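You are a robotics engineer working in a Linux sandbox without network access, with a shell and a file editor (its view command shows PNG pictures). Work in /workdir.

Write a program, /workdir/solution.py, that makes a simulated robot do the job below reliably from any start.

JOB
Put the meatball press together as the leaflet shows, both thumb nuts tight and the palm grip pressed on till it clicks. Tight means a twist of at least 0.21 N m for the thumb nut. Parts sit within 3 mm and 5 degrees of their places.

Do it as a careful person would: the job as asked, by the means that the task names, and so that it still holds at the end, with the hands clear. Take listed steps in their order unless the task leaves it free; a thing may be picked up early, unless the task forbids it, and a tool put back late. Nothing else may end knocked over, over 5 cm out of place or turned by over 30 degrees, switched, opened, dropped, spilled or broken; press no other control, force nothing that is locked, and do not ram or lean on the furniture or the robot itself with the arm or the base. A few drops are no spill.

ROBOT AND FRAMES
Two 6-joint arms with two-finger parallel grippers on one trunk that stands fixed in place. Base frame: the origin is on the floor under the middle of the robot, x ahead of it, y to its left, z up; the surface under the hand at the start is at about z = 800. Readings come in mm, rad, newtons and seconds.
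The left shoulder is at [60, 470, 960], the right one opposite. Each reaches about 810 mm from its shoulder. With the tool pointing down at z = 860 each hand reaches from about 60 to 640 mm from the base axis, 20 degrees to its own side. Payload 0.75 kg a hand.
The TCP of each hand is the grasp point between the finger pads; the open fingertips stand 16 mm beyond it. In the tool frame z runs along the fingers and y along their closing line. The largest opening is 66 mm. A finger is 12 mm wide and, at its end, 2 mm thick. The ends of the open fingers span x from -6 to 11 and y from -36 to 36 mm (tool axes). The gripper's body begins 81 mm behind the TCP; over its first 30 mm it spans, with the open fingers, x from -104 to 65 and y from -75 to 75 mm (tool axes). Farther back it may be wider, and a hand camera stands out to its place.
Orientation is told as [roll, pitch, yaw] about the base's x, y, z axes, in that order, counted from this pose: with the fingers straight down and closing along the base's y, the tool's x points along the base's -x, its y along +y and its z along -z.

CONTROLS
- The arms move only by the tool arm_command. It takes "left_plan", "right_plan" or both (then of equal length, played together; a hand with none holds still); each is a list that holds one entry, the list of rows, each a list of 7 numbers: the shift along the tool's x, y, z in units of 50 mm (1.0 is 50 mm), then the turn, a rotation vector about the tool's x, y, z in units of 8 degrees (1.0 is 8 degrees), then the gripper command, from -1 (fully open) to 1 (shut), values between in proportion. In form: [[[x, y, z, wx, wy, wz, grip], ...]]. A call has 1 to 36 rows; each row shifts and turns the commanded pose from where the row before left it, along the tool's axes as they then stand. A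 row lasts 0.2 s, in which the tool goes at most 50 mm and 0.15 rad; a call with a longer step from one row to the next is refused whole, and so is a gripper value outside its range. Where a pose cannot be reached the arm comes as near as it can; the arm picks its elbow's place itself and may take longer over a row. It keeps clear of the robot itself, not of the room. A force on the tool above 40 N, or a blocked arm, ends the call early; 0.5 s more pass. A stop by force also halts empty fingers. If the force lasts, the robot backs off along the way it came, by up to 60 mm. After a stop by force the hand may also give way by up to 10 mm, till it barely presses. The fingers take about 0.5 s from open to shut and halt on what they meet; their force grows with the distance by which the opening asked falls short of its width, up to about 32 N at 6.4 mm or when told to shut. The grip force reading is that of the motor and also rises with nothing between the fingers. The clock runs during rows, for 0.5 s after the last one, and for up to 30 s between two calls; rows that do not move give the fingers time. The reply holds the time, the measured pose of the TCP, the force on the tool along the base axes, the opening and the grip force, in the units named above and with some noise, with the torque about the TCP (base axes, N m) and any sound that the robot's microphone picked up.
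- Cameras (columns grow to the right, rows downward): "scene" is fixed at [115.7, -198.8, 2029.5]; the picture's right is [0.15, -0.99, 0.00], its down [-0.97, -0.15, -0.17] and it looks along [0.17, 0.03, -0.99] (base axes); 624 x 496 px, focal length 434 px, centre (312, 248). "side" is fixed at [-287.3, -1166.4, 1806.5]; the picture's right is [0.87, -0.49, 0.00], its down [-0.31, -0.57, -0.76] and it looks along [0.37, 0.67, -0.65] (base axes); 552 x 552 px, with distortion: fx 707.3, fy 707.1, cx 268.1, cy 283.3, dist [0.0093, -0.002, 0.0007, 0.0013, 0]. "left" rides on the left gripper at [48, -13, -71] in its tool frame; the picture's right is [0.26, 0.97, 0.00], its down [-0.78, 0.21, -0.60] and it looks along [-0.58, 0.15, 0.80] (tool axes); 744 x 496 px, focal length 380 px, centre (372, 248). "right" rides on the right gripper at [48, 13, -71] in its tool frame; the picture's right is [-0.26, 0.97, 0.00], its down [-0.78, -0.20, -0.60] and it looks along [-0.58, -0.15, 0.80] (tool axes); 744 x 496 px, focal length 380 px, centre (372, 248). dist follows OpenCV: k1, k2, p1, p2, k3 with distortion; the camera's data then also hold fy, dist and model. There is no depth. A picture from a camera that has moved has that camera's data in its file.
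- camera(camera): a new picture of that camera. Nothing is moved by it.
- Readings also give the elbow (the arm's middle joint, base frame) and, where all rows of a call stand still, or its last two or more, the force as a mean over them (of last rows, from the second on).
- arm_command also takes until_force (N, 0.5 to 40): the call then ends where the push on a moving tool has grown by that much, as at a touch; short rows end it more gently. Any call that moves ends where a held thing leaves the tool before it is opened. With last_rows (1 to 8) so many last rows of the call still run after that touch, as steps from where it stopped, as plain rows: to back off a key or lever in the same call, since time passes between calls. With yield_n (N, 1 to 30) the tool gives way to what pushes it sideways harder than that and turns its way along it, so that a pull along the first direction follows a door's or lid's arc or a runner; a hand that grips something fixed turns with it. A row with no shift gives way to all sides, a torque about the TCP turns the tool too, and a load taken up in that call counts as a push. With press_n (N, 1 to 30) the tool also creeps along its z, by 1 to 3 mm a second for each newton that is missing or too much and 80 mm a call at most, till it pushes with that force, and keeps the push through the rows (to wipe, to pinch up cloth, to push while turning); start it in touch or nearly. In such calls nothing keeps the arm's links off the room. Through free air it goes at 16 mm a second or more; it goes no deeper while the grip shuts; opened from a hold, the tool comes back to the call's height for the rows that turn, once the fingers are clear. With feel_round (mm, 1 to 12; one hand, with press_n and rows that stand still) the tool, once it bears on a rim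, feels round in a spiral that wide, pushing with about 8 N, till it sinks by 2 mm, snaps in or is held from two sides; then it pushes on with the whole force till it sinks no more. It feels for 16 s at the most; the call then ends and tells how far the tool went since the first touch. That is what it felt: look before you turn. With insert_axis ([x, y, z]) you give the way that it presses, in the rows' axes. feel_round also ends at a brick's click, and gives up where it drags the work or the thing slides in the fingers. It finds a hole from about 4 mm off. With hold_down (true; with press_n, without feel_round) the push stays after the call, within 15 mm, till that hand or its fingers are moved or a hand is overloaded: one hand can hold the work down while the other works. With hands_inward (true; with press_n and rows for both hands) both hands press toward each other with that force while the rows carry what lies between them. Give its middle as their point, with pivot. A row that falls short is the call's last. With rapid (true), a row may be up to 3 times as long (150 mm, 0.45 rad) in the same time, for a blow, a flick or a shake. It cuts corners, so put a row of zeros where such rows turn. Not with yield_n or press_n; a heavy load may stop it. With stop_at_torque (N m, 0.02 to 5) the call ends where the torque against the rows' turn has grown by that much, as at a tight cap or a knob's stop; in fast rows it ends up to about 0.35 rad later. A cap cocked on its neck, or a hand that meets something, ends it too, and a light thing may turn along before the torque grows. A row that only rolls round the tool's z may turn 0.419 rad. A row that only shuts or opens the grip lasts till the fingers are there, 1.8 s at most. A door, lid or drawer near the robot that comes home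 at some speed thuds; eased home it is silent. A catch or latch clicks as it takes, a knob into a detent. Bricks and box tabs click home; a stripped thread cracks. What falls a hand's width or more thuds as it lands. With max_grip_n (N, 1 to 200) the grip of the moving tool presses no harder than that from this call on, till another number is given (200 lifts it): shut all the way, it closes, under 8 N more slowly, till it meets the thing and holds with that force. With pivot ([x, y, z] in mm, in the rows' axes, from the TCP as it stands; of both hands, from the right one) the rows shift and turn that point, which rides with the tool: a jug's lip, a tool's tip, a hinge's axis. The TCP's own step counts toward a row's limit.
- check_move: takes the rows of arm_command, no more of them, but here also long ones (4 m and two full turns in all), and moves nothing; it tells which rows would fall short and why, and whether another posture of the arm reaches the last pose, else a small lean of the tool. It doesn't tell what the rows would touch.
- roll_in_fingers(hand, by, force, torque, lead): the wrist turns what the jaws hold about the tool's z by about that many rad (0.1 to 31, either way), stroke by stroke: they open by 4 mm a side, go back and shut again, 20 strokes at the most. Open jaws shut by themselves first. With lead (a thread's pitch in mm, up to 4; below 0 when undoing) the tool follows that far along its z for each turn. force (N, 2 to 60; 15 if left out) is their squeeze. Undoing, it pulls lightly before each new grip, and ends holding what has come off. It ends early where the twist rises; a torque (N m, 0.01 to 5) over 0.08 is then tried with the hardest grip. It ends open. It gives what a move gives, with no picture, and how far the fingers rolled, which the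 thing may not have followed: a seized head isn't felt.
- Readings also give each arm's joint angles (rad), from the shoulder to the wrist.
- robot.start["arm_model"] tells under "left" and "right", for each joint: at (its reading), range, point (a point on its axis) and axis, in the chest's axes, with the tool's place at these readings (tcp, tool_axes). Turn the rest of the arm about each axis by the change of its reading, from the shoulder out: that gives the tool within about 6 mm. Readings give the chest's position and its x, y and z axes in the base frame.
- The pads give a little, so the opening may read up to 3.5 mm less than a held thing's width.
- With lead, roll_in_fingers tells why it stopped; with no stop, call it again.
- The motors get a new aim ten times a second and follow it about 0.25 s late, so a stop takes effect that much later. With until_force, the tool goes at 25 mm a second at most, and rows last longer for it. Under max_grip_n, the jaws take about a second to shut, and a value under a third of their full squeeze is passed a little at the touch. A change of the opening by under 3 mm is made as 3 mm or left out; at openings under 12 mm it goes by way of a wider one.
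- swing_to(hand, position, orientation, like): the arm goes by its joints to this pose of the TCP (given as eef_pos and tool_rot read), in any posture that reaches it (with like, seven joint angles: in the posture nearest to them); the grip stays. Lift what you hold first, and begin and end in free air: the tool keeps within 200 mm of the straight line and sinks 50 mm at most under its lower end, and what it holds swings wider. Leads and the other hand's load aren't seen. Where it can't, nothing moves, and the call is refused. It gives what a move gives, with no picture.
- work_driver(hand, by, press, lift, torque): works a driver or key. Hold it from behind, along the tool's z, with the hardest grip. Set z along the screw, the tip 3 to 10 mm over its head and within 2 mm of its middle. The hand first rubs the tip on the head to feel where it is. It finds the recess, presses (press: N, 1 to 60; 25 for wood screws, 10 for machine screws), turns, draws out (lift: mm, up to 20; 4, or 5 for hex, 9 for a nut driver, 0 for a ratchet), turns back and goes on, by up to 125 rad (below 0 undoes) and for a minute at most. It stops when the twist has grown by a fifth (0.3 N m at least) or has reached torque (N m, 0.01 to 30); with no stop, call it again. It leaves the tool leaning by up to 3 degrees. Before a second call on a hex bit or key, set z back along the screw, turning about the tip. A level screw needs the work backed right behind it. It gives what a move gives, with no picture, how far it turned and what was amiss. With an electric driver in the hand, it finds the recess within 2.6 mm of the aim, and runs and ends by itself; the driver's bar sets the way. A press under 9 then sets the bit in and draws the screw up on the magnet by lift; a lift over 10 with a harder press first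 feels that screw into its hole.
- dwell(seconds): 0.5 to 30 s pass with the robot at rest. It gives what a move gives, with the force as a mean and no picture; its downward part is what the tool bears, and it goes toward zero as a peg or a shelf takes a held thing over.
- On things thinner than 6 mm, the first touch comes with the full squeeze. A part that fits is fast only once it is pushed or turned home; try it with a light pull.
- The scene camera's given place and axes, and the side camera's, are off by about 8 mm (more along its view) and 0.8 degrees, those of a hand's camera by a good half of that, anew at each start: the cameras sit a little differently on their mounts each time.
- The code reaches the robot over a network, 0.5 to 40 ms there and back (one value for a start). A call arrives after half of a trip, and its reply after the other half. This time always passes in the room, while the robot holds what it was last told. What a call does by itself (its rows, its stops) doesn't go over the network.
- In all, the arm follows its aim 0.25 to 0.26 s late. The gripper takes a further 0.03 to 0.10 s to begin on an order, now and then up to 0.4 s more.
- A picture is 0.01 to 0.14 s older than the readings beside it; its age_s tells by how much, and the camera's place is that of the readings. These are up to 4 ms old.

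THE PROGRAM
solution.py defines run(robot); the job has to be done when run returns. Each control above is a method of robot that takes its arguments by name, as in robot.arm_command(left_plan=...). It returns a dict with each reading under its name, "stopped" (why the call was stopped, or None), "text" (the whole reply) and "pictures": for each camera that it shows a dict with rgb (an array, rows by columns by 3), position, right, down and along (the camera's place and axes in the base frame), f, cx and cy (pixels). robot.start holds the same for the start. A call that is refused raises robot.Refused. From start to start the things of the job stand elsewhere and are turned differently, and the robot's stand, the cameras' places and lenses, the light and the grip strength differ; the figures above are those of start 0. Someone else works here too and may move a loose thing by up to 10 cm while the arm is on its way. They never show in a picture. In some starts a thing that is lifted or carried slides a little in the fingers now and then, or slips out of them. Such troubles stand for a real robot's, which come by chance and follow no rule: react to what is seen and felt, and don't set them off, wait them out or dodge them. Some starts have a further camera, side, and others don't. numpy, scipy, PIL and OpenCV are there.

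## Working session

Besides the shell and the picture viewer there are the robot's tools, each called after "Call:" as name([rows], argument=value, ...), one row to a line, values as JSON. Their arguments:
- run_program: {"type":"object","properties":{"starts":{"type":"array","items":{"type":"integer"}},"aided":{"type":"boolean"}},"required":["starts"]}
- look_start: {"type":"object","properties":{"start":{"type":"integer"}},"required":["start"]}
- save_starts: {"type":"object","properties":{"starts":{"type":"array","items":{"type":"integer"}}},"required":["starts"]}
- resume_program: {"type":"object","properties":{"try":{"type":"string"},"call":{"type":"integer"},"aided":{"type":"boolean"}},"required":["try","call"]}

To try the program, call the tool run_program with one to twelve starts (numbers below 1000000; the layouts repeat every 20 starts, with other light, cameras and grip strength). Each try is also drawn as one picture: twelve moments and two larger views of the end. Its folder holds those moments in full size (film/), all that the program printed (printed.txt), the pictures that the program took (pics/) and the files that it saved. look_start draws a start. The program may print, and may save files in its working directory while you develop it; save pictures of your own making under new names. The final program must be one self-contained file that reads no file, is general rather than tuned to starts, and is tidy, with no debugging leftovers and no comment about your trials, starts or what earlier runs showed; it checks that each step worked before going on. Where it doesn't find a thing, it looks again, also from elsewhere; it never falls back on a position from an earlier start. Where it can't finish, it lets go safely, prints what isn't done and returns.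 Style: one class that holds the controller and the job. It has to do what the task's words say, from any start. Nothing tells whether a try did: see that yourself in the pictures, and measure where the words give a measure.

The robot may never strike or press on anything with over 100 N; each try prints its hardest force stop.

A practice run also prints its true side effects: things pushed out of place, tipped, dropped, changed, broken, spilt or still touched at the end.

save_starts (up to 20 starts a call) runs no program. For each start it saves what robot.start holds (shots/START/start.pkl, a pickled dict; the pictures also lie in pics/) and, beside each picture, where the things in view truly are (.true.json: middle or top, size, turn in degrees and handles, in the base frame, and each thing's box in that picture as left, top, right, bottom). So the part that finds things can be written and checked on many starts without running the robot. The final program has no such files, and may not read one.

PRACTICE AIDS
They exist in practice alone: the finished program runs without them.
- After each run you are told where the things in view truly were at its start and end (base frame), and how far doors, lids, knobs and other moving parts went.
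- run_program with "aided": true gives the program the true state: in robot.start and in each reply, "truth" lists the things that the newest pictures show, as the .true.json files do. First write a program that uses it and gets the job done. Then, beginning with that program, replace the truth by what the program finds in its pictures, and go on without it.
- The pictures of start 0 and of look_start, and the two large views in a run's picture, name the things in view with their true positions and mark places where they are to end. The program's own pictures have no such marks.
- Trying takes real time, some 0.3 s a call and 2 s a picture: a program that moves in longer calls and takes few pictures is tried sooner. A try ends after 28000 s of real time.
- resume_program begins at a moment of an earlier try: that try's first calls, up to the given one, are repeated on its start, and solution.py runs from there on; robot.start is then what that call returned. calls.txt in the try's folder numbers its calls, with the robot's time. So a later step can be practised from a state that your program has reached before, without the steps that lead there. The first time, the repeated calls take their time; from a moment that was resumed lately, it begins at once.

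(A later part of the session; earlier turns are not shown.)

```bash
cd /workdir/dev/src && cat 00_head.py 05_geom.py 07_shapes.py
```

```text
"""Assembles the meatball press with two soft arms, guided by the hands' cameras.

Lengths are in mm, angles in rad. A pose is a pair (position, axes) in the robot's base frame.
"""
from functools import partial
from itertools import product
from types import SimpleNamespace as Record

import cv2
import numpy as np
from scipy.spatial.transform import Rotation

# ---------------------------------------------------------------- the robot

HANDS = ('left', 'right')
OTHER = {'left': 'right', 'right': 'left'}
SIDE = {'left': 1, 'right': -1}
SHOULDER = {hand: np.array([60., 470. * SIDE[hand], 960.]) for hand in HANDS}
READING_SIGN = {'left': np.array([-1., 1, 1, -1, 1, -1]), 'right': np.ones(6)}
JOINT_AXIS = (2, 1, 1, 2, 1, 2)
JOINT_LOW = np.array([-2.0, -1.5, 0.46, -2.9, 0.28, -2.92])
JOINT_HIGH = np.array([2.0, 1.15, 2.75, 2.9, 2.05, 2.92])
LINK = np.array([[0, 0, 0], [59.55, 0, 300], [0, 0, 200], [0, 0, 100], [0, 0, 104.74], [0, 0, 95]])
LINK_MASS = np.array([0, .793, .322, .415, .115, .594])
LINK_CENTRE = np.array([[0, 0, 0], [21, 0, 226], [0, 0, 106], [0, 7, 51], [-10, 0, 47], [-24, 0, 4]])
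SAG = np.array([0, 1.5, 2.5, 12, 10, 10]) * 1e-3  # rad for each N m of the arm's own weight
GIVE = np.array([23, 3.8, 4.4, 100, 27, 96]) * 1e-3  # rad for each N m of a load
FRICTION = np.array([1.5, 9.5, 6.5, 1.5, 3, 2]) * 1e-3  # how far a joint's aim has to lead it
CREEP_TIME = 12.  # s in which a resting joint makes up most of that lead
FULL_OPENING = 66.
DOWN = np.diag([-1., 1, -1])
UP = np.array([0., 0, 1])

# How an arm and its camera differ from their readings: the unknowns and their spreads. PLAY changes with the posture.
OFFSET, FLEX, PLAY = slice(0, 6), slice(6, 12), slice(12, 18)
STAND, LEAN, MOUNT = slice(18, 21), slice(21, 24), slice(24, 30)
ARM_SPREAD = np.r_[.01, .02, .02, .03, .03, .05, 1e-6, .002, .002, .008, .008, .004, .001, .001, .001, .002, .002, .002,
                   [5] * 3, [.006] * 3, [5.5] * 3, [.007] * 3]

# A finger's sections: tool z, then from and to along tool x, then its two faces beyond the half opening.
FINGER = np.array([[16, -1.5, 8.3, 0, 2], [0, -6.5, 13, 1.3, 9.5], [-20, -14, 19, 3, 18],
                   [-45, -24, 28, 5, 26], [-56, -22, 24, 6, 26], [-75, -18, 20, 7, 26]])
PAD = np.array([3.3, 0, 6])
# The corners of its outline in the hand's own camera, likewise.
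FINGER_RIDGE = np.array([[15.7, 17.5, -20], [8.2, 2.1, 16], [8.3, 0, 16], [-1.6, 0, 16], [-14.2, 3.5, -20]])


# ---------------------------------------------------------------- geometry

def turn(vector):
    """The rotation matrix of a rotation vector."""
    return Rotation.from_rotvec(vector).as_matrix()


def turn_vector(axes):
    """The rotation vector of a rotation matrix."""
    return Rotation.from_matrix(axes).as_rotvec()


def spin(axis, angle):
    """Rotation matrices about a coordinate axis."""
    angle = np.asarray(angle, float)
    i, j = (axis + 1) % 3, (axis + 2) % 3
    out = np.zeros(angle.shape + (3, 3))
    out[..., axis, axis] = 1
    out[..., i, i] = out[..., j, j] = np.cos(angle)
    out[..., j, i] = np.sin(angle)
    out[..., i, j] = -out[..., j, i]
    return out


def apply(axes, vector):
    """Rotates vectors, each by its own matrix."""
    return (axes @ np.asarray(vector, float)[..., None])[..., 0]


def wrap(angle, period=2 * np.pi):
    """An angle brought to within half a period of zero."""
    return (angle + period / 2) % period - period / 2


def onto(pose, local):
    """A pose given in the axes of another pose, in the axes that this one is given in."""
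    return pose[0] + apply(pose[1], local[0]), pose[1] @ local[1]


def inverse(pose):
    """The pose that undoes this one."""
    back = np.swapaxes(pose[1], -1, -2)
    return -apply(back, pose[0]), back


def raised(pose, height):
    """A pose shifted upwards."""
    return pose[0] + UP * height, pose[1]


def backed(pose, distance):
    """A tool's pose drawn back along its fingers."""
    return pose[0] - distance * pose[1][..., 2], pose[1]


def bearing_of(vector):
    """A vector's direction as seen from above."""
    return np.arctan2(vector[..., 1], vector[..., 0])


def lean_of(axes):
    """How many degrees the z axis is off the vertical."""
    return np.degrees(np.arccos(np.clip(axes[..., 2, 2], -1, 1)))


def twisted(pose, twist):
    """A pose shifted and turned about its own origin."""
    return pose[0] + twist[..., :3], turn(twist[..., 3:]) @ pose[1]


def carry(lever):
    """The matrix that gives, from the twist at one point, the twist at a point that much farther on."""
    matrix = np.eye(6)
    matrix[:3, 3:] = np.cross(lever, np.eye(3))
    return matrix


def attitude(heading, tilt, roll=0.):
    """Tool axes that point along heading, tilted up from straight down; with no roll the camera hangs below."""
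    return spin(2, heading) @ spin(1, -np.asarray(tilt, float)) @ DOWN @ spin(2, roll)


def links(angles):
    """Origins (the last is the TCP) and axes of an arm's links, counted from its shoulder."""
    origins, frames, axes = [np.zeros(angles.shape[:-1] + (3,))], [], np.eye(3)
    for i in range(6):
        axes = axes @ spin(JOINT_AXIS[i], angles[..., i])
        frames.append(axes)
        origins.append(origins[-1] + axes @ LINK[i])
    return np.stack(origins, -2), np.stack(frames, -3)


def joint_angles(position, axes):
    """The angles that bring the tool to a pose counted from the shoulder; NaN where it is out of reach."""
    wrist = position - axes[..., 2] * (LINK[4, 2] + LINK[5, 2])
    upper, fore, bend = np.hypot(LINK[1, 0], LINK[1, 2]), LINK[2, 2] + LINK[3, 2], np.arctan2(LINK[1, 0], LINK[1, 2])
    out, span = np.hypot(wrist[..., 0], wrist[..., 1]), np.linalg.norm(wrist, axis=-1)
    with np.errstate(invalid='ignore'):
        above = np.arccos((upper**2 + span**2 - fore**2) / (2 * upper * span))
        shoulder = np.arctan2(out, wrist[..., 2]) - above - bend
        elbow = np.arccos((span**2 - upper**2 - fore**2) / (2 * upper * fore)) + bend
    waist = np.arctan2(wrist[..., 1], wrist[..., 0])
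    rest = np.swapaxes(spin(2, waist) @ spin(1, shoulder + elbow), -1, -2) @ axes
    return np.stack([waist, shoulder, elbow, np.arctan2(rest[..., 1, 2], rest[..., 0, 2]),
                     np.arccos(np.clip(rest[..., 2, 2], -1, 1)), np.arctan2(rest[..., 2, 1], -rest[..., 2, 0])], -1)


def weight_torques(angles, load=0.):
    """Joint torques (N m) from the arm's own weight, and from a load (kg) at the TCP."""
    origins, frames = links(angles)
    pivots = origins[..., :6, :]
    axes = np.stack([frames[..., i, :, JOINT_AXIS[i]] for i in range(6)], -2)
    moments = (pivots + apply(frames, LINK_CENTRE)) * LINK_MASS[:, None]
    own = np.flip(np.cumsum(np.flip(moments, -2), -2), -2) - pivots * np.cumsum(LINK_MASS[::-1])[::-1, None]
    carried = (origins[..., 6:, :] - pivots) * load
    return [(np.cross(moment, UP) * axes).sum(-1) * -9.81e-3 for moment in (own, carried)]


def resampled(way, shares, marks):
    """The points at these shares of a way whose corners lie at these marks."""
    return np.stack([np.interp(shares * marks[-1], marks, column) for column in np.transpose(way)], 1)


def marks_along(way):
    """About how far the arm has moved at each corner of a way through joint space."""
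    return np.r_[0, np.cumsum(np.linalg.norm(np.diff(way, axis=0) * [500, 450, 350, 120, 180, 60], axis=1) + 1e-6)]


def eased(count):
    """Fractions of a way, one a row, that start and end gently."""
    t = np.arange(1, count + 1) / count
    return .5 * t + .5 * t * t * (3 - 2 * t)


# ---------------------------------------------------------------- the things

# What sets an edge off from its surroundings in a picture.
PLAIN, GREY, BLUE, RED, BRASS, WHITE, BLACK = range(7)


def block(x, y, z, look=PLAIN, edges='', hides=True):
    """A box between these limits. The edges that count: t top, b bottom; in capitals, also within the outline."""
    low, high = np.array([x, y, z], float).T
    return Record(form='block', centre=(low + high) / 2, half=(high - low) / 2, look=look, edges=edges, hides=hides)


def drum(diameter, z, look=PLAIN, edges='', y=0., x=0., hides=True):
    """An upright cylinder; s among its edges stands for its sides."""
    return Record(form='drum', centre=np.array([x, y, (z[0] + z[1]) / 2]), look=look, edges=edges, hides=hides,
                  half=np.array([diameter, diameter, z[1] - z[0]]) / 2)


def bore(diameter, z, look=PLAIN, y=0., edges='T'):
    """The rim of a hole in a face that looks up (T) or down (B)."""
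    return Record(form='bore', centre=np.array([0., y, z]), half=np.array([diameter, diameter, 0]) / 2, look=look,
                  edges=edges, hides=False)


def border(piece, step=4.):
    """Points round a piece at mid height, with its side's normals, their spacing and the quarter that each is in."""
    if piece.form == 'block':
        sides = []
        for quarter, normal in enumerate(np.array([[1., 0, 0], [0, 1, 0], [-1, 0, 0], [0, -1, 0]])):
            along = np.cross(UP, normal) * piece.half
            count = int(min(2 * np.abs(along).max() / step, 400 / step))
            points = normal * piece.half + along * np.linspace(-1, 1, 2 * count + 1)[1::2, None]
            sides.append((points, np.tile(normal, (count, 1)), np.full(count, 2 * np.abs(along).max() / count),
                          np.full(count, quarter)))
        points, normals, spacing, quarters = map(np.concatenate, zip(*sides))
        return piece.centre + points, normals, spacing, quarters
    count = 4 * int(4 + 1.2 * piece.half[0] / step)
    normals = spin(2, (np.arange(count) + .5) * 2 * np.pi / count)[..., 0]
    return (piece.centre + normals * piece.half[0], -normals if piece.form == 'bore' else normals,
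            np.full(count, 2 * np.pi * piece.half[0] / count), np.arange(count) * 4 // count)


def edge_table(shape):
    """Points on all edges of a shape that count; those of a drum's sides lie on its axis, with its radius given."""
    rows = []
    for number, piece in enumerate(shape):
        for letter in piece.edges:
            face = {'t': 1, 'b': -1, 's': 0}[letter.lower()]
            if face:
                points, normals, spacing, groups = border(piece)
                points = points + UP * face * piece.half[2]
            else:
                count = int(2 + piece.half[2] / 1.5)
                levels = np.tile(np.linspace(-1, 1, 2 * count + 1)[1::2], 2)
                points = piece.centre + UP * piece.half[2] * levels[:, None]
                normals, spacing, groups = 0 * points, 2 * piece.half[2] / count, np.repeat([0, 1], count)
            columns = (spacing, groups + 4 * (face + 1) + 12 * number, face, piece.look, letter.isupper(),
                       piece.form == 'bore', piece.half[0])
            rows.append((points, normals, *(np.broadcast_to(column, len(points)) for column in columns)))
    names = 'points', 'normals', 'spacing', 'group', 'face', 'look', 'inner', 'hole', 'radius'
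    return Record(**dict(zip(names, map(np.concatenate, zip(*rows)))))


def kind(name, shape, mass=0., width=0., grip_at=0., tilt=45., tip_floor=3., headings=None, offset=0., lies=(),
         reversible=False):
    """A sort of thing: how it looks, how it is taken (the grip's width, height and best tilt, the fingertips' lowest
    place) and how far its axis leans in each way that it can lie after a fall. These angles are in degrees."""
    height = max(piece.centre[2] + piece.half[2] for piece in shape)
    return Record(name=name, shape=shape, edges=edge_table(shape), mass=mass, width=width, grip_at=grip_at, tilt=tilt,
                  tip_floor=tip_floor, headings=headings, offset=offset, lies=lies, reversible=reversible,
                  round=shape[0].form == 'drum', height=height, middle=UP * height / 2,
                  radius=max(piece.half[1] for piece in shape))


POST_Y, POST_TOP, POST_SHOULDER, BASE_TOP, ROD_TOP = 62., 187., 168.5, 20., 214.5
TABLE_Z, BOARD_FLOOR = 800., 9.
POSTS = (POST_Y, -POST_Y)
APPROACH = 50.  # from how far back the fingers come straight at a part
ATTEMPTS = 12  # for each step
DEPTHS, FIRM_DEPTH = (1, .65, .4, .15, -.1), .4  # of a grip, see grip_poses
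BOARD_REGION = np.array([420, 0, TABLE_Z]), (220, 220)  # where the board's middle is sought, and how far round that
TABLE_GRID = np.mgrid[-160:290:4, -480:570:4, 20:21][..., 0].transpose(1, 2, 0).astype(float)  # in the board's axes

BOARD = kind('draining board', [block((-105, 105), (-390, 390), (0, 11.2), BLUE, 'tb', hides=False)])
BASE = kind('base', [block((-54.8, 54.8), (-84.9, 84.9), (4, 19.2), RED, 'tb'), drum(64, (19.2, 26.5))]
            + [drum(8, (19.2, 183), PLAIN, 'S', y) for y in POSTS]
            + [drum(6, (183, POST_TOP), PLAIN, 'T', y) for y in POSTS])
CUP = kind('catch cup', [drum(54.5, (.6, 34.5), GREY, 'sb'), drum(54.5, (34.5, 36), WHITE, 'T'), bore(50, 36, WHITE)],
           .04, 54, 25, 40, lies=(90, 180))
SHORT_SPACER = kind('short spacer', [drum(20, (0, 52), BLACK, 'tsb')], .02, 20, 38, 58, lies=(90,), reversible=True)
CRADLE = kind('cradle plate', [block((-29, 29), (-80, 80), (0, 7.7), WHITE, 'Tb'), drum(54, (7.7, 15), WHITE, 'T')]
              + [bore(9.6, 7.7, WHITE, y) for y in POSTS],
              .19, 54, 12, 40, 8.5, headings=range(-15, 16, 5), lies=(180,))
DIE = kind('brass die', [drum(45.5, (.8, 13.8), BRASS, 'tsb'), drum(42.5, (0, 15)), drum(38.8, (15, 26), BRASS, 'Ts'),
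                         drum(36.3, (26, 27), BRASS, 'T'), bore(28, 27)], .2, 38.8, 22.5, 40, 17.5, lies=(90, 180))
RING = kind('seal ring', [drum(51.3, (0, 5.2), RED, 'tsb', hides=False), bore(40, 5.2, RED)], .005, 5.6, 3.5, 20, 1.2,
            offset=22.8)
BARREL = kind('barrel', [drum(47.4, (0, 57), GREY, 'sb'), drum(47.2, (57, 58), WHITE, 'T'), bore(40, 58, WHITE),
                         bore(40, 0, WHITE, edges='B')],
              .15, 47, 42, 45, lies=(90,), reversible=True)
PLUNGER = kind('plunger', [drum(39.5, (.3, 13.2), WHITE, 'Tsb'), drum(10.2, (13.2, 107.3), WHITE, 'ts')], .03, 10.2, 92,
               55, lies=(99,))
LONG_SPACER = kind('long spacer', [drum(20, (.3, 78), GREY, 'sb'), drum(20, (78, 79), WHITE, 'T'), bore(11, 79, WHITE),
                                   bore(11, .3, WHITE, edges='B')], .03, 20, 62, 55, lies=(90,), reversible=True)
BRIDGE = kind('bridge bar', [block((-15, 15), (-80, 80), (0, 10), RED, 'tb'), bore(12.2, 10)]
              + [bore(9.8, 10, PLAIN, y) for y in POSTS],
              .13, 30, 6.5, 30, headings=(90,))
NUT = kind('thumb nut', [drum(17.3, (0, 6), BRASS, 'sB'), drum(29.8, (6, 14.3), BRASS, 'TsB'),
                         drum(27.6, (14.3, 15), BRASS, 'T'), bore(8.4, 15), bore(8.4, 0, edges='B')],
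           .06, 29.5, 10.5, 35, 3.5, lies=(45, 90, 180))
PALM_GRIP = kind('palm grip', [drum(23, (0, 17.5), BLACK, 'sb'), drum(35.5, (17.5, 26.5), BLACK, 'tsb'),
                               drum(24, (26.5, 31.5), BLACK, 't')],
                 .03, 35.5, 21.5, 35, lies=(78, 180))


def seat(sort, z, *gates, y=0., sinks=0.):
    """Where on the base a part is let go, and how far it sinks then. Gates: what guides it, and from what height."""
    return Record(kind=sort, y=y, z=z, sinks=sinks, gates=gates, drop=gates[0][1] - z, part=None)


def leaflet_seats():
    """The seats of the parts, step by step."""
    posts = (BASE, POST_TOP), (BASE, POST_SHOULDER)
    return [[seat(CUP, BASE_TOP, (BASE, 26.5))],
            [seat(SHORT_SPACER, BASE_TOP, *posts, y=y) for y in POSTS],
            [seat(CRADLE, 72, *posts)],
            [seat(DIE, 80, (CRADLE, 87))],
            [seat(RING, 106.5, (DIE, 107), sinks=11.5)],
            [seat(BARREL, 100, (DIE, 107))],
            [seat(PLUNGER, 107, (BARREL, 158))],
            [seat(LONG_SPACER, 80, *posts, y=y) for y in POSTS],
            [seat(BRIDGE, 159, (PLUNGER, ROD_TOP), *posts)],
            [seat(NUT, 176, posts[0], y=y) for y in POSTS],
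            [seat(PALM_GRIP, 202.5, (PLUNGER, ROD_TOP), sinks=2)]]


NUT_HOME, THREAD_PITCH = 169., 1.25
NUT_TWIST = .29  # N m, safely above the 0.21 that counts as tight

# What a loose part may rest on, in the board's axes: the table and the board's floor, rim and ribs.
GROUND = ([block((-150, 900), (-900, 900), (-50, 0)), block((-105, 105), (-390, 390), (-50, BOARD_FLOOR))]
          + [block((x - 2, x + 2), (-390, 390), (0, 11.5)) for x in (-103, 103)]
          + [block((-105, 105), (y - 2, y + 2), (0, 11.5)) for y in (-388, 388)]
          + [block((-33, 95), (y - 2, y + 2), (0, 17)) for y in (165, 245)]
          + [block((24, 76), (y - 2, y + 2), (0, 17)) for y in (-221, -249)])
# What else the arms keep clear of: the board's pegs, the wares behind it and the leaflet.
SURROUNDINGS = (GROUND + [drum(9, (0, 25), x=-72, y=y) for y in (135, 190, 245, 300)]
                + [block((142, 900), (-900, -130), (0, 33)), block((150, 900), (260, 900), (0, 65)),
                   block((200, 900), (-900, 900), (0, 45)), block((255, 900), (-900, 900), (0, 100)),
                   block((-88, 120), (-845, -408), (0, 4))])
LEAFLET = block((0, 150), (-845, -412), (0, 318))
LEAFLET_FOOT, LEAFLET_LEAN = np.array([-86., 0, 0]), .555
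UNSEEN_PARTS = block((-135, 165), (-440, 440), (0, 125))
ROBOT_STAND = [block((-300, 180), (-700, 700), (700, 835))] + [drum(150, (800, 1000), x=60, y=y) for y in (-470, 470)]

# The first views of each hand: target (x, y towards its own side), distance, slope (degrees), swing, roll, opening.
SURVEY = ((-30, 10, 330, 55, 0, 0, 66), (-20, 60, 270, 45, .5, .6, 40), (-60, 180, 300, 80, .5, .6, 66),
          (-100, 260, 270, 60, 0, -.6, 66), (-80, 340, 270, 50, -.5, -.6, 66), (-40, 360, 270, 60, -.5, -.6, 66),
          (-20, 360, 270, 60, -.5, .6, 66))


def hand_balls(hand, opening):
    """Balls (x, y, z, radius in the tool frame) that cover a gripper and its wrist."""
    balls = []
    for z in (15, 12.5, 10, 7, 3.5, -.5, -5.5, -11.5, -19, -28, -38, -48, -58, -68):
        x0, x1, y0, y1 = (np.interp(-z, -FINGER[:, 0], column) for column in FINGER.T[1:])
        radius = (y1 - y0) / 2
        for x in np.linspace(x0 + .9 * radius, x1 - .9 * radius, 4):
            balls += [(x, side * (opening / 2 + y0 + radius), z, 1.1 * radius) for side in (-1, 1)]
    y = -13 * SIDE[hand]
    balls += [(x, along, -86.5, 15) for x in (-6, 12) for along in np.linspace(-64, 64, 11)]
    balls += [(54.5, y, -82, 16), (32, y / 2, -86, 9), (-9, 0, -108, 33), (-9, 0, -135, 35), (-8, 0, -165, 38),
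              (-50, 0, -122, 17)]
    balls += [(x, along, z, 19) for x, z in ((-96, -108), (-76, -118)) for along in (-9, 9)]
    return np.array(balls)


def solids(sort):
    """The pieces of a thing that take up room."""
    return [piece for piece in sort.shape if piece.form != 'bore']


def flipped(sort):
    """A part's pose upside down in the same room, in its own axes."""
    return 2 * sort.middle, spin(1, np.pi)


def thing_balls(sort):
    """Balls that cover a part, in its own axes."""
    balls = []
    for piece in solids(sort):
        radius = max(piece.half.min(), 4.)
        spread = np.maximum(piece.half - radius, 0)
        grid = np.meshgrid(*(np.linspace(-s, s, int(1 + np.ceil(s / max(radius, 7)) * 2)) for s in spread))
        points = np.stack(grid, -1).reshape(-1, 3)
        if piece.form == 'drum' and spread[0]:
            points[:, :2] /= np.maximum(np.hypot(*points.T[:2]) / spread[0], 1)[:, None]
        balls += [(*point, 1.25 * radius) for point in points + piece.centre]
    return np.array(balls)


def distance_to(piece, points):
    """How far points, given in a shape's axes, are outside one of its pieces."""
    out = np.abs(points - piece.centre.astype(points.dtype))
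    if piece.form == 'drum':
        out = np.stack([np.hypot(out[..., 0], out[..., 1]), out[..., 2]], -1)
    out -= piece.half[3 - out.shape[-1]:].astype(points.dtype)
    return np.sqrt((np.maximum(out, 0)**2).sum(-1)) + np.minimum(out.max(-1), 0)


def first_hit(pieces, eye, points, grow):
    """The share of the way from eye to each point at which the pieces, grown by that much, are met; inf if never."""
    rays = points - eye
    rays[np.abs(rays) < 1e-9] = 1e-9
    first = np.full(len(points), np.inf)
    for piece in pieces:
        start, half = eye - piece.centre, piece.half + grow
        enter, leave = (-np.sign(rays) * half - start) / rays, (np.sign(rays) * half - start) / rays
        if piece.form == 'drum':
            length, towards = (rays[:, :2]**2).sum(1), -rays[:, :2] @ start[:2]
            root = np.sqrt(np.maximum(towards**2 - length * (start[:2] @ start[:2] - half[0]**2), 0))
            enter[:, 0], leave[:, 0] = (towards - root) / length, (towards + root) / length
        enter, leave = enter.max(1), leave.min(1)
        first = np.minimum(first, np.where((enter < leave) & (leave > 0), enter, np.inf))
    return first


def ground_heights(things):
    """How high a part would rest at each mm round the board's middle: on the ground or on these (pose, pieces)."""
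    heights = np.zeros((1201, 1801), np.float32)
    for (position, axes), pieces in [((np.zeros(3), np.eye(3)), GROUND[1:])] + things:
        for piece in pieces:
            corners = piece.centre + piece.half * [[1, 1, 1], [1, -1, 1], [-1, -1, 1], [-1, 1, 1]]
            rim = position + (border(piece)[0] + UP * piece.half[2] if piece.form == 'drum' else corners) @ axes.T
            face = cv2.fillConvexPoly(np.zeros_like(heights), np.rint(rim[:, 1::-1] + [900, 600]).astype(np.int32),
                                      rim[:, 2].mean())
            np.maximum(heights, face, out=heights)
    return heights


def resting_poses(sort, places, axes, ground):
    """How a part, turned like this, comes to rest with its middle over each of these places, in the board's axes."""
    rims = [(border(piece, 3. + sort.radius / 40)[0] - piece.centre) * [share, 1, 1] + piece.centre
            + UP * end * piece.half[2] for piece in solids(sort) for share in (1, .4) for end in (-1, 1)]
    feet = (np.vstack(rims) - sort.middle) @ axes.T
    feet = feet[feet[:, 2] < feet[:, 2].min() + 6.2]
    below = ground[tuple((feet[:, i, None] + places[:, i] + ground.shape[i] / 2).astype(int) for i in (0, 1))]
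    leans = np.zeros((1, 3))
    if np.ptp(below, axis=0).any() and sort.height < 2 * sort.radius and abs(axes[2, 2]) > .9:
        steepest = np.minimum(7 / sort.shape[0].half[1::-1], .48)
        leans = np.kron(np.linspace(-1, 1, 17)[:, None], np.eye(3)[:2] * steepest[:, None]) @ axes.T
    leanings = turn(leans)
    heights = np.stack([(below - (feet @ rise).astype(np.float32)[:, None]).max(0) for rise in leanings[:, 2]], 1)
    best = np.argmin(heights + np.abs(leans).sum(1) * 3, 1)
    middles = np.c_[places, heights[np.arange(len(places)), best]]
    return middles - leanings[best] @ axes @ sort.middle, leanings[best] @ axes
```

```bash
cd /workdir/dev/src && cat 50_handling.py 70_job.py
```

```text
    # ------------------------------------------------------------ taking a part

    def holds(self, hand, sort):
        """Whether the shut fingers stand as far apart as this sort of part is wide."""
        return -min(5.5, .7 * sort.width) < self.width(hand) - sort.width < 8

    def confirm_hold(self, plan):
        """Checks that the part is still in the fingers."""
        if not self.holds(plan.hand, plan.part.kind):
            self.forget(plan.part)
            raise self.Trouble(f'the {plan.part.kind.name} is not in the fingers')

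    def pinch(self, hand, sort, pose):
        """Takes a part lightly by its edge: lower if the fingers miss it, higher if they catch something else too."""
        opening = self.arm[hand].opening
        for _ in range(5):
            self.grip(hand, sort.width - 2.5, 4)
            caught = self.width(hand) > sort.width + 2
            if not caught and self.reply[hand + '_grip_force'] > 4:
                return
            self.grip(hand, opening, 3)
            pose = raised(pose, 1.5 if caught else -1.5)
            self.settle(hand, pose, across=1, along=.6)
        raise self.Trouble(f'the fingers find no hold on the {sort.name}')

    def take(self, plan, lightly=False):
        """Grips a part."""
        hand, part, sort = plan.hand, plan.part, plan.part.kind
        part.pose = plan.origin
        self.park(OTHER[hand])
        opening = min(sort.width + 14, FULL_OPENING)
        self.travel(hand, self.reach(hand, backed(onto(part.pose, plan.grip), APPROACH)), opening)
        self.loosen([part], [1, 1, .2, .003, .003, .01])
        self.look(hand, part)
        self.misses.append((sort, part.pose[0]))
        if part.fit.count and not part.fit.good:
            self.forget(part)
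            raise self.Trouble(f'the {sort.name} is not where it was')
        self.settle(hand, backed(onto(part.pose, plan.grip), APPROACH), across=2.5, along=2.5)
        self.slide(hand, onto(part.pose, plan.grip), 8)
        self.look(hand, part)
        self.settle(hand, onto(part.pose, plan.grip), across=1, along=1)
        if lightly:
            self.pinch(hand, sort, onto(part.pose, plan.grip))
        else:
            self.grip(hand, 0, 4)
        self.arm[hand].goal, plan.origin = self.joints(hand), part.pose
        position, axes = onto(inverse(self.tool_pose(hand)), part.pose)
        position[1] = sort.offset - axes[1, 2] * sort.grip_at
        self.reset(part, (position, axes), [1.5, .7, 1.5, .02, .04, .02], about=PAD)
        part.hand, self.arm[hand].held = hand, part
        self.confirm_hold(plan)
        self.misses.pop()

    def inspect(self, plan, hands):
        """Measures, through these hands' cameras, how a part lies in the fingers and how it stands to the press."""
        self.confirm_hold(plan)
        self.loosen([plan.part], [.6, .15, .6, .005, .02, .005], PAD)
        views = [self.look(hand) for hand in hands]
        self.retrace(plan.part, views)
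        for view in views:
            plan.part.fit = self.observe(view, plan.part)

    # ------------------------------------------------------------ fitting it

    def height(self, part):
        """How far a part's underside is above that of the base."""
        return self.pose_of(part)[0][2] - self.base.pose[0][2]

    def aim(self, plan, height):
        """The tool's pose with the held part upright at this height, in line with the thing that guides it."""
        point = onto(plan.guide.pose, (np.array([0, plan.seat.y, height - self.height(plan.guide)]), np.eye(3)))[0]
        return onto((point, self.base.pose[1] @ spin(2, plan.yaw)), inverse(plan.part.pose))

    def allow_for_touch(self):
        """The press stands loose and its parts have play, so each touch may shift them."""
        fitted = [part for part in self.parts if part.seat]
        self.loosen([self.base] + fitted, [1.2, 1.2, 0, 0, 0, .012])
        for part in fitted:
            self.loosen([part], [.3, .3, .1, .004, .004, 0 if part.kind.round else .004])

    def lift(self, plan):
        """Raises a part that has just been gripped, as far as there is room, and looks how it lies in the fingers."""
        hand, rises = plan.hand, np.arange(0, 46, 9)
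        position, axes = self.tool_pose(hand)
        angles = self.readings_for(hand, position + np.outer(rises, UP), np.broadcast_to(axes, (len(rises), 3, 3)))
        gaps = self.clearance(hand, angles, self.width(hand))
        self.slide(hand, (position + UP * rises[np.cumprod(gaps > min(gaps[0], 3) - 2).sum() - 1], axes), 8)
        self.inspect(plan, [hand])

    def bring(self, plan):
        """Carries a part to above its seat, unless it is there, and has the other hand watch from the side."""
        hand, seat, part = plan.hand, plan.seat, plan.part
        plan.guide, plan.watchers = self.guide(seat.gates[0][0]), [hand]
        if self.over(self.pose_of(part), seat):
            plan.yaw = self.yaw_on_base(part)
        else:
            self.lift(plan)
            yaws = np.radians(np.arange(0, 360, 5 if part.kind.round else 180))
            costs = self.rate_placings(hand, part, seat, onto((np.zeros(3), spin(2, yaws)), inverse(part.pose)))
            if np.isinf(costs.min()):
                raise self.Trouble(f'the {part.kind.name} cannot be fitted as it lies in the fingers')
            plan.yaw = yaws[costs.argmin()]
            entry = seat.z + seat.drop
            above = np.array([self.readings_for(hand, *self.aim(plan, entry + rise)) for rise in (26, 20, 14)])
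            self.travel(hand, above[np.argmax(np.minimum(self.clearance(hand, above, self.width(hand), part), 8))])
        stages = [self.arm[hand].goal]
        stages += [self.reach(hand, self.aim(plan, seat.z + share * seat.drop)) for share in (.5, 0)]
        target = self.seat_pose(seat)[0] + UP * (.35 * seat.drop + 8)
        across = bearing_of(self.tool_pose(hand)[1][:, 2]) + SIDE[hand] * np.pi / 2
        natural = bearing_of(target - SHOULDER[OTHER[hand]])
        bearing = natural + .5 * wrap(across - natural, np.pi)
        angles = self.viewpoint(OTHER[hand], target, 190 + .4 * seat.drop, 25, bearing, 0, [self.base], stages)
        if angles is not None:
            self.travel(OTHER[hand], angles, FULL_OPENING)
            plan.watchers = [OTHER[hand], hand]
        self.inspect(plan, plan.watchers)

    def yaw_on_base(self, part):
        """How a part is turned on the base; for one that spans the posts, the nearest way that it fits."""
        yaw = bearing_of(self.pose_of(part)[1][:, 0] @ self.base.pose[1])
        return yaw if part.kind.round else yaw - wrap(yaw, np.pi)

    def line_up(self, plan, height):
        """Brings a held part over its guide, by sight."""
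        ends = [0] if plan.part.kind.round else POSTS
        for _ in range(3):
            points = [onto(plan.part.pose, (np.array([0, y, 0]), np.eye(3)))[0] for y in ends]
            miss = self.miss(plan.hand, self.aim(plan, height), points)
            self.settle(plan.hand, self.aim(plan, height), points, .5 + .2 * (len(ends) - 1), 1)
            if (miss < [1.5, 12]).all():
                return
            self.inspect(plan, plan.watchers)

    def wiggle(self, plan, start, end, radius):
        """Lowers a held part from one height to another: straight, or in three circles of this radius."""
        rows = np.arange(1, 27 if radius else 10)
        swell = np.minimum(np.minimum(rows, rows[-1] - rows) / 3, 1)[:, None]
        circles = spin(2, rows * 2 * np.pi / 8)[..., 0] * radius * swell
        position, axes = self.aim(plan, start)
        descent = np.minimum(rows / (rows[-1] - 1), 1)[:, None] * (self.aim(plan, end)[0] - position)
        path = self.reach(plan.hand, (position + circles + descent, np.broadcast_to(axes, (len(rows), 3, 3))))
        self.follow(plan.hand, path, touching=True)
        self.allow_for_touch()
        self.confirm_hold(plan)

    def relax(self, hand):
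        """Takes the load off whatever the tool touches."""
        self.slide(hand, raised(self.tool_pose(hand), .5), touching=True)

    def thread(self, plan, entry):
        """Gets a held part onto or into its guide, which begins at this height."""
        enough = max(entry - 4, plan.seat.z + 2.5)
        for _ in range(4):
            self.line_up(plan, entry + 4)
            for above, below, radius in ((4, 8, 0), (2, 9, 2), (2, 10, 3.5)):
                self.wiggle(plan, entry + above, max(entry - below, plan.seat.z - 5), radius)
                if self.height(plan.part) < enough:
                    break
            else:
                self.slide(plan.hand, raised(self.tool_pose(plan.hand), max(entry + 6 - self.height(plan.part), 2)), 5)
            self.inspect(plan, plan.watchers)
            if self.height(plan.part) < enough:
                return
        raise self.Trouble(f'the {plan.part.kind.name} does not go on')

    def lower(self, plan):
        """Takes a held part down to its seat; the ring, with a finger inside it, only to where it slips on."""
        seat, part = plan.seat, plan.part
        if part.kind is RING:
            for count, rise in enumerate((4, 0, 0)):
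                if count:
                    self.inspect(plan, plan.watchers)
                fingertips = (FINGER_RIDGE[2:4] - part.pose[0]) @ part.pose[1][:, 2]
                self.line_up(plan, max(seat.z, seat.gates[0][1] + .7 - fingertips.min()) + rise)
            return
        for sort, entry in seat.gates:
            plan.guide = self.guide(sort)
            if self.height(part) > entry + 20:
                self.slide(plan.hand, self.aim(plan, entry + 7), 5)
                self.inspect(plan, plan.watchers)
            if self.height(part) > entry - 4:
                self.thread(plan, entry)
        if self.height(part) > seat.z + 1.5:
            self.slide(plan.hand, self.aim(plan, seat.z - 4), 7, touching=True)
            self.allow_for_touch()
            self.confirm_hold(plan)
        for radius in (1.2, 2.5):
            if self.height(part) > seat.z + 2.5:
                self.wiggle(plan, self.height(part), max(self.height(part) - 12, seat.z - 5), radius)
        if self.height(part) > seat.z + 2.5:
            self.inspect(plan, plan.watchers)
        if self.height(part) > seat.z + 2.5:
            raise self.Trouble(f'the {part.kind.name} sticks above its seat')

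    def centre(self, plan):
        """Moves a part, within its seat's play, onto the base's axis, so that the stack's plays do not add up."""
        plan.guide = self.base
        self.settle(plan.hand, self.aim(plan, plan.seat.z + 1.5), [plan.part.pose[0]], .8, 1.5)

    def let_go(self, hand, pose, spreads):
        """Opens the fingers round a part, which then has about this pose, and draws the hand back."""
        part = self.arm[hand].held
        self.relax(hand)
        self.grip(hand, min(part.kind.width + 9, FULL_OPENING), 3)
        self.arm[hand].held = part.hand = None
        self.reset(part, pose, spreads, self.base)
        self.back_off(hand)

    def release(self, plan):
        """Leaves a part on its seat, and looks whether it has stayed there."""
        part, seat = plan.part, plan.seat
        pose = self.seat_pose(seat)[0] - UP * seat.sinks, self.base.pose[1] @ spin(2, plan.yaw)
        self.let_go(plan.hand, pose, [.8, .8, .7, .01, .01, .008])
        part.seat = seat
        self.allow_for_touch()
        support = count = 0
        for hand in plan.watchers:
            self.look(hand, part)
            support, count = support + part.fit.support, count + part.fit.count
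        if support < .13 * (count - 30):
            self.forget(part)
            raise self.Trouble(f'the {part.kind.name} has not stayed on its seat')
        if not self.sits(part.pose, seat) and part.kind is not PALM_GRIP:
            part.seat = None
            raise self.Trouble(f'the {part.kind.name} is not down on its seat')
        seat.part = part

    def put_aside(self, plan):
        """Lifts a held part clear and lays it on the board; one that may topple there has to be found anew."""
        hand, part, seat = plan.hand, plan.part, plan.seat
        clear = seat.z + seat.drop + 14 if self.over(self.pose_of(part), seat) else 40
        if self.height(part) < clear - 8:
            self.slide(hand, raised(self.tool_pose(hand), clear - self.height(part)), 6)
        self.park(OTHER[hand])
        pose = self.choose_resting_place(hand)
        self.travel(hand, self.reach(hand, raised(pose, 35)))
        self.inspect(plan, [hand])
        self.slide(hand, pose, 5)
        self.settle(hand, pose, across=3, along=1.5)
        self.let_go(hand, self.pose_of(part), [2, 2, 1, .02, .02, .03])
        if lean_of(part.pose[1]) > 8:
            self.forget(part)

    def nudge(self, plan, shift):
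        """Pinches a part lightly, shifts it over the ground and leaves it there."""
        hand = plan.hand
        self.take(plan, lightly=True)
        position, axes = self.tool_pose(hand)
        self.slide(hand, (position + UP + shift, axes), 3)
        self.settle(hand, (position + shift, axes), across=3, along=1)
        self.let_go(hand, self.pose_of(plan.part), [3, 3, .5, .01, .01, .05])

    def back_off(self, hand):
        """Draws an open hand away from what is between its fingers: backwards, or else more upwards."""
        position, axes = self.tool_pose(hand)
        options = []
        for back, rise in ((45, 3), (40, 15), (30, 30), (15, 40), (25, 3), (0, 45), (0, 20)):
            way = UP * rise - axes[:, 2] * back
            positions = position + np.outer([.2, .4, .7, 1], way)
            angles = self.readings_for(hand, positions, np.broadcast_to(axes, (len(positions), 3, 3)))
            gaps = self.clearance(hand, angles, self.width(hand))
            options.append((min(gaps.min(), 1) + min(gaps[-1], 6) / 6 - len(options) / 4, way))
        self.slide(hand, (position + max(options, key=lambda option: option[0])[1], axes), 8)

    def press_home(self, plan):
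        """Pushes the held palm grip down, ever harder, till it clicks."""
        self.relax(plan.hand)
        place = self.arm[plan.hand].goal
        for push in np.arange(8, 44, 3):
            moved = self.follow(plan.hand, [place] * 3, touching=True, push=push)
            clicked = any(word in self.reply['text'].partition('heard:')[2] for word in ('snap', 'click'))
            if clicked or not moved:
                break
        self.follow(plan.hand, [self.joints(plan.hand)] * 4, touching=True)
        if not clicked:
            raise self.Trouble('the palm grip does not click')

    # ------------------------------------------------------------ the job

    def fit_part(self):
        """Fits a loose part to a seat that is due; one that lies too awkwardly for that is first laid down anew."""
        if self.unknown_parts():
            self.search()
        seats = self.seats_due()
        parts = [part for part in self.parts if part.kind is seats[0].kind and not part.seat]
        for part, seat in product(parts, seats):
            if self.sits(part.pose, seat) and part.kind is not PALM_GRIP:
                part.seat, seat.part = seat, part
                return
            if self.over(part.pose, seat):
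                parts, seats = [part], [seat]
        plan = self.choose_grip(parts, seats, DEPTHS[:1])
        if plan.cost > 15:
            plan = self.choose_grip(parts, seats, DEPTHS)
        if plan.strain > 14:
            easiest = self.choose_any_grip(getattr(plan, 'part', parts[0]), seats[0])
            plan = easiest if easiest.cost + 5 < plan.strain else plan
        if np.isinf(plan.cost):
            self.misses.append((parts[0].kind, parts[0].pose[0]))
            self.forget(parts[0])
            raise self.Trouble(f'there is no way to grip the {seats[0].kind.name}')
        self.tried.append(plan)
        if plan.depth < FIRM_DEPTH and (shift := self.choose_shift(plan)) is not None:
            self.nudge(plan, shift)
            raise self.Trouble(f'the {seats[0].kind.name} had to be shifted to make room for the fingers')
        self.take(plan)
        if not plan.direct:
            raise self.Trouble(f'the {seats[0].kind.name} has to be laid down anew')
        self.bring(plan)
        self.lower(plan)
        if any(seats[0].kind is sort for sort in (CUP, DIE, BARREL)):
            self.centre(plan)
        if seats[0].kind is PALM_GRIP:
            self.press_home(plan)
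        self.release(plan)

    def recover(self):
        """Frees the hands after a step that went wrong."""
        for hand in HANDS:
            part = self.arm[hand].held
            if part and self.holds(hand, part.kind):
                self.put_aside(self.tried[-1])
                continue
            if part:
                self.forget(part)
            if self.clearance(hand, self.joints(hand)[None], self.width(hand))[0] < 5:
                self.grip(hand, min(self.width(hand) + 10, FULL_OPENING))
                self.back_off(hand)

    def attempt(self, action, *arguments):
        """Does a step, and does it anew where it goes wrong."""
        for count in range(ATTEMPTS):
            try:
                if count:
                    self.recover()
                return action(*arguments)
            except self.mishaps as trouble:
                print('Trouble:', trouble)
        raise self.Trouble(f'a step went wrong {ATTEMPTS} times')

    def assemble(self):
        """Finds the things and goes through the leaflet's steps."""
        self.attempt(self.survey)
        for step in self.steps:
            while not all(seat.part for seat in step):
                self.tried = []
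                self.attempt(self.fit_part)
            if step[0].kind is NUT and not self.tight:
                for seat in step + step[:1]:
                    self.attempt(self.tighten, seat.part)
                self.tight = True

    def withdraw(self):
        """Sets down what a hand still holds, and takes both hands away."""
        self.recover()
        for hand in HANDS:
            self.park(hand)

    def work(self):
        """Does the job, clears the hands and tells what is not done."""
        for stage in (self.assemble, partial(self.attempt, self.withdraw)):
            try:
                stage()
            except self.Trouble as trouble:
                print('Giving up:', trouble)
        undone = [f'fitting the {seat.kind.name}' for step in self.steps for seat in step if not seat.part]
        undone += ['tightening the thumb nuts'] * (not self.tight)
        print('Not done: ' + ', '.join(undone) if undone else 'The press is put together.')
```

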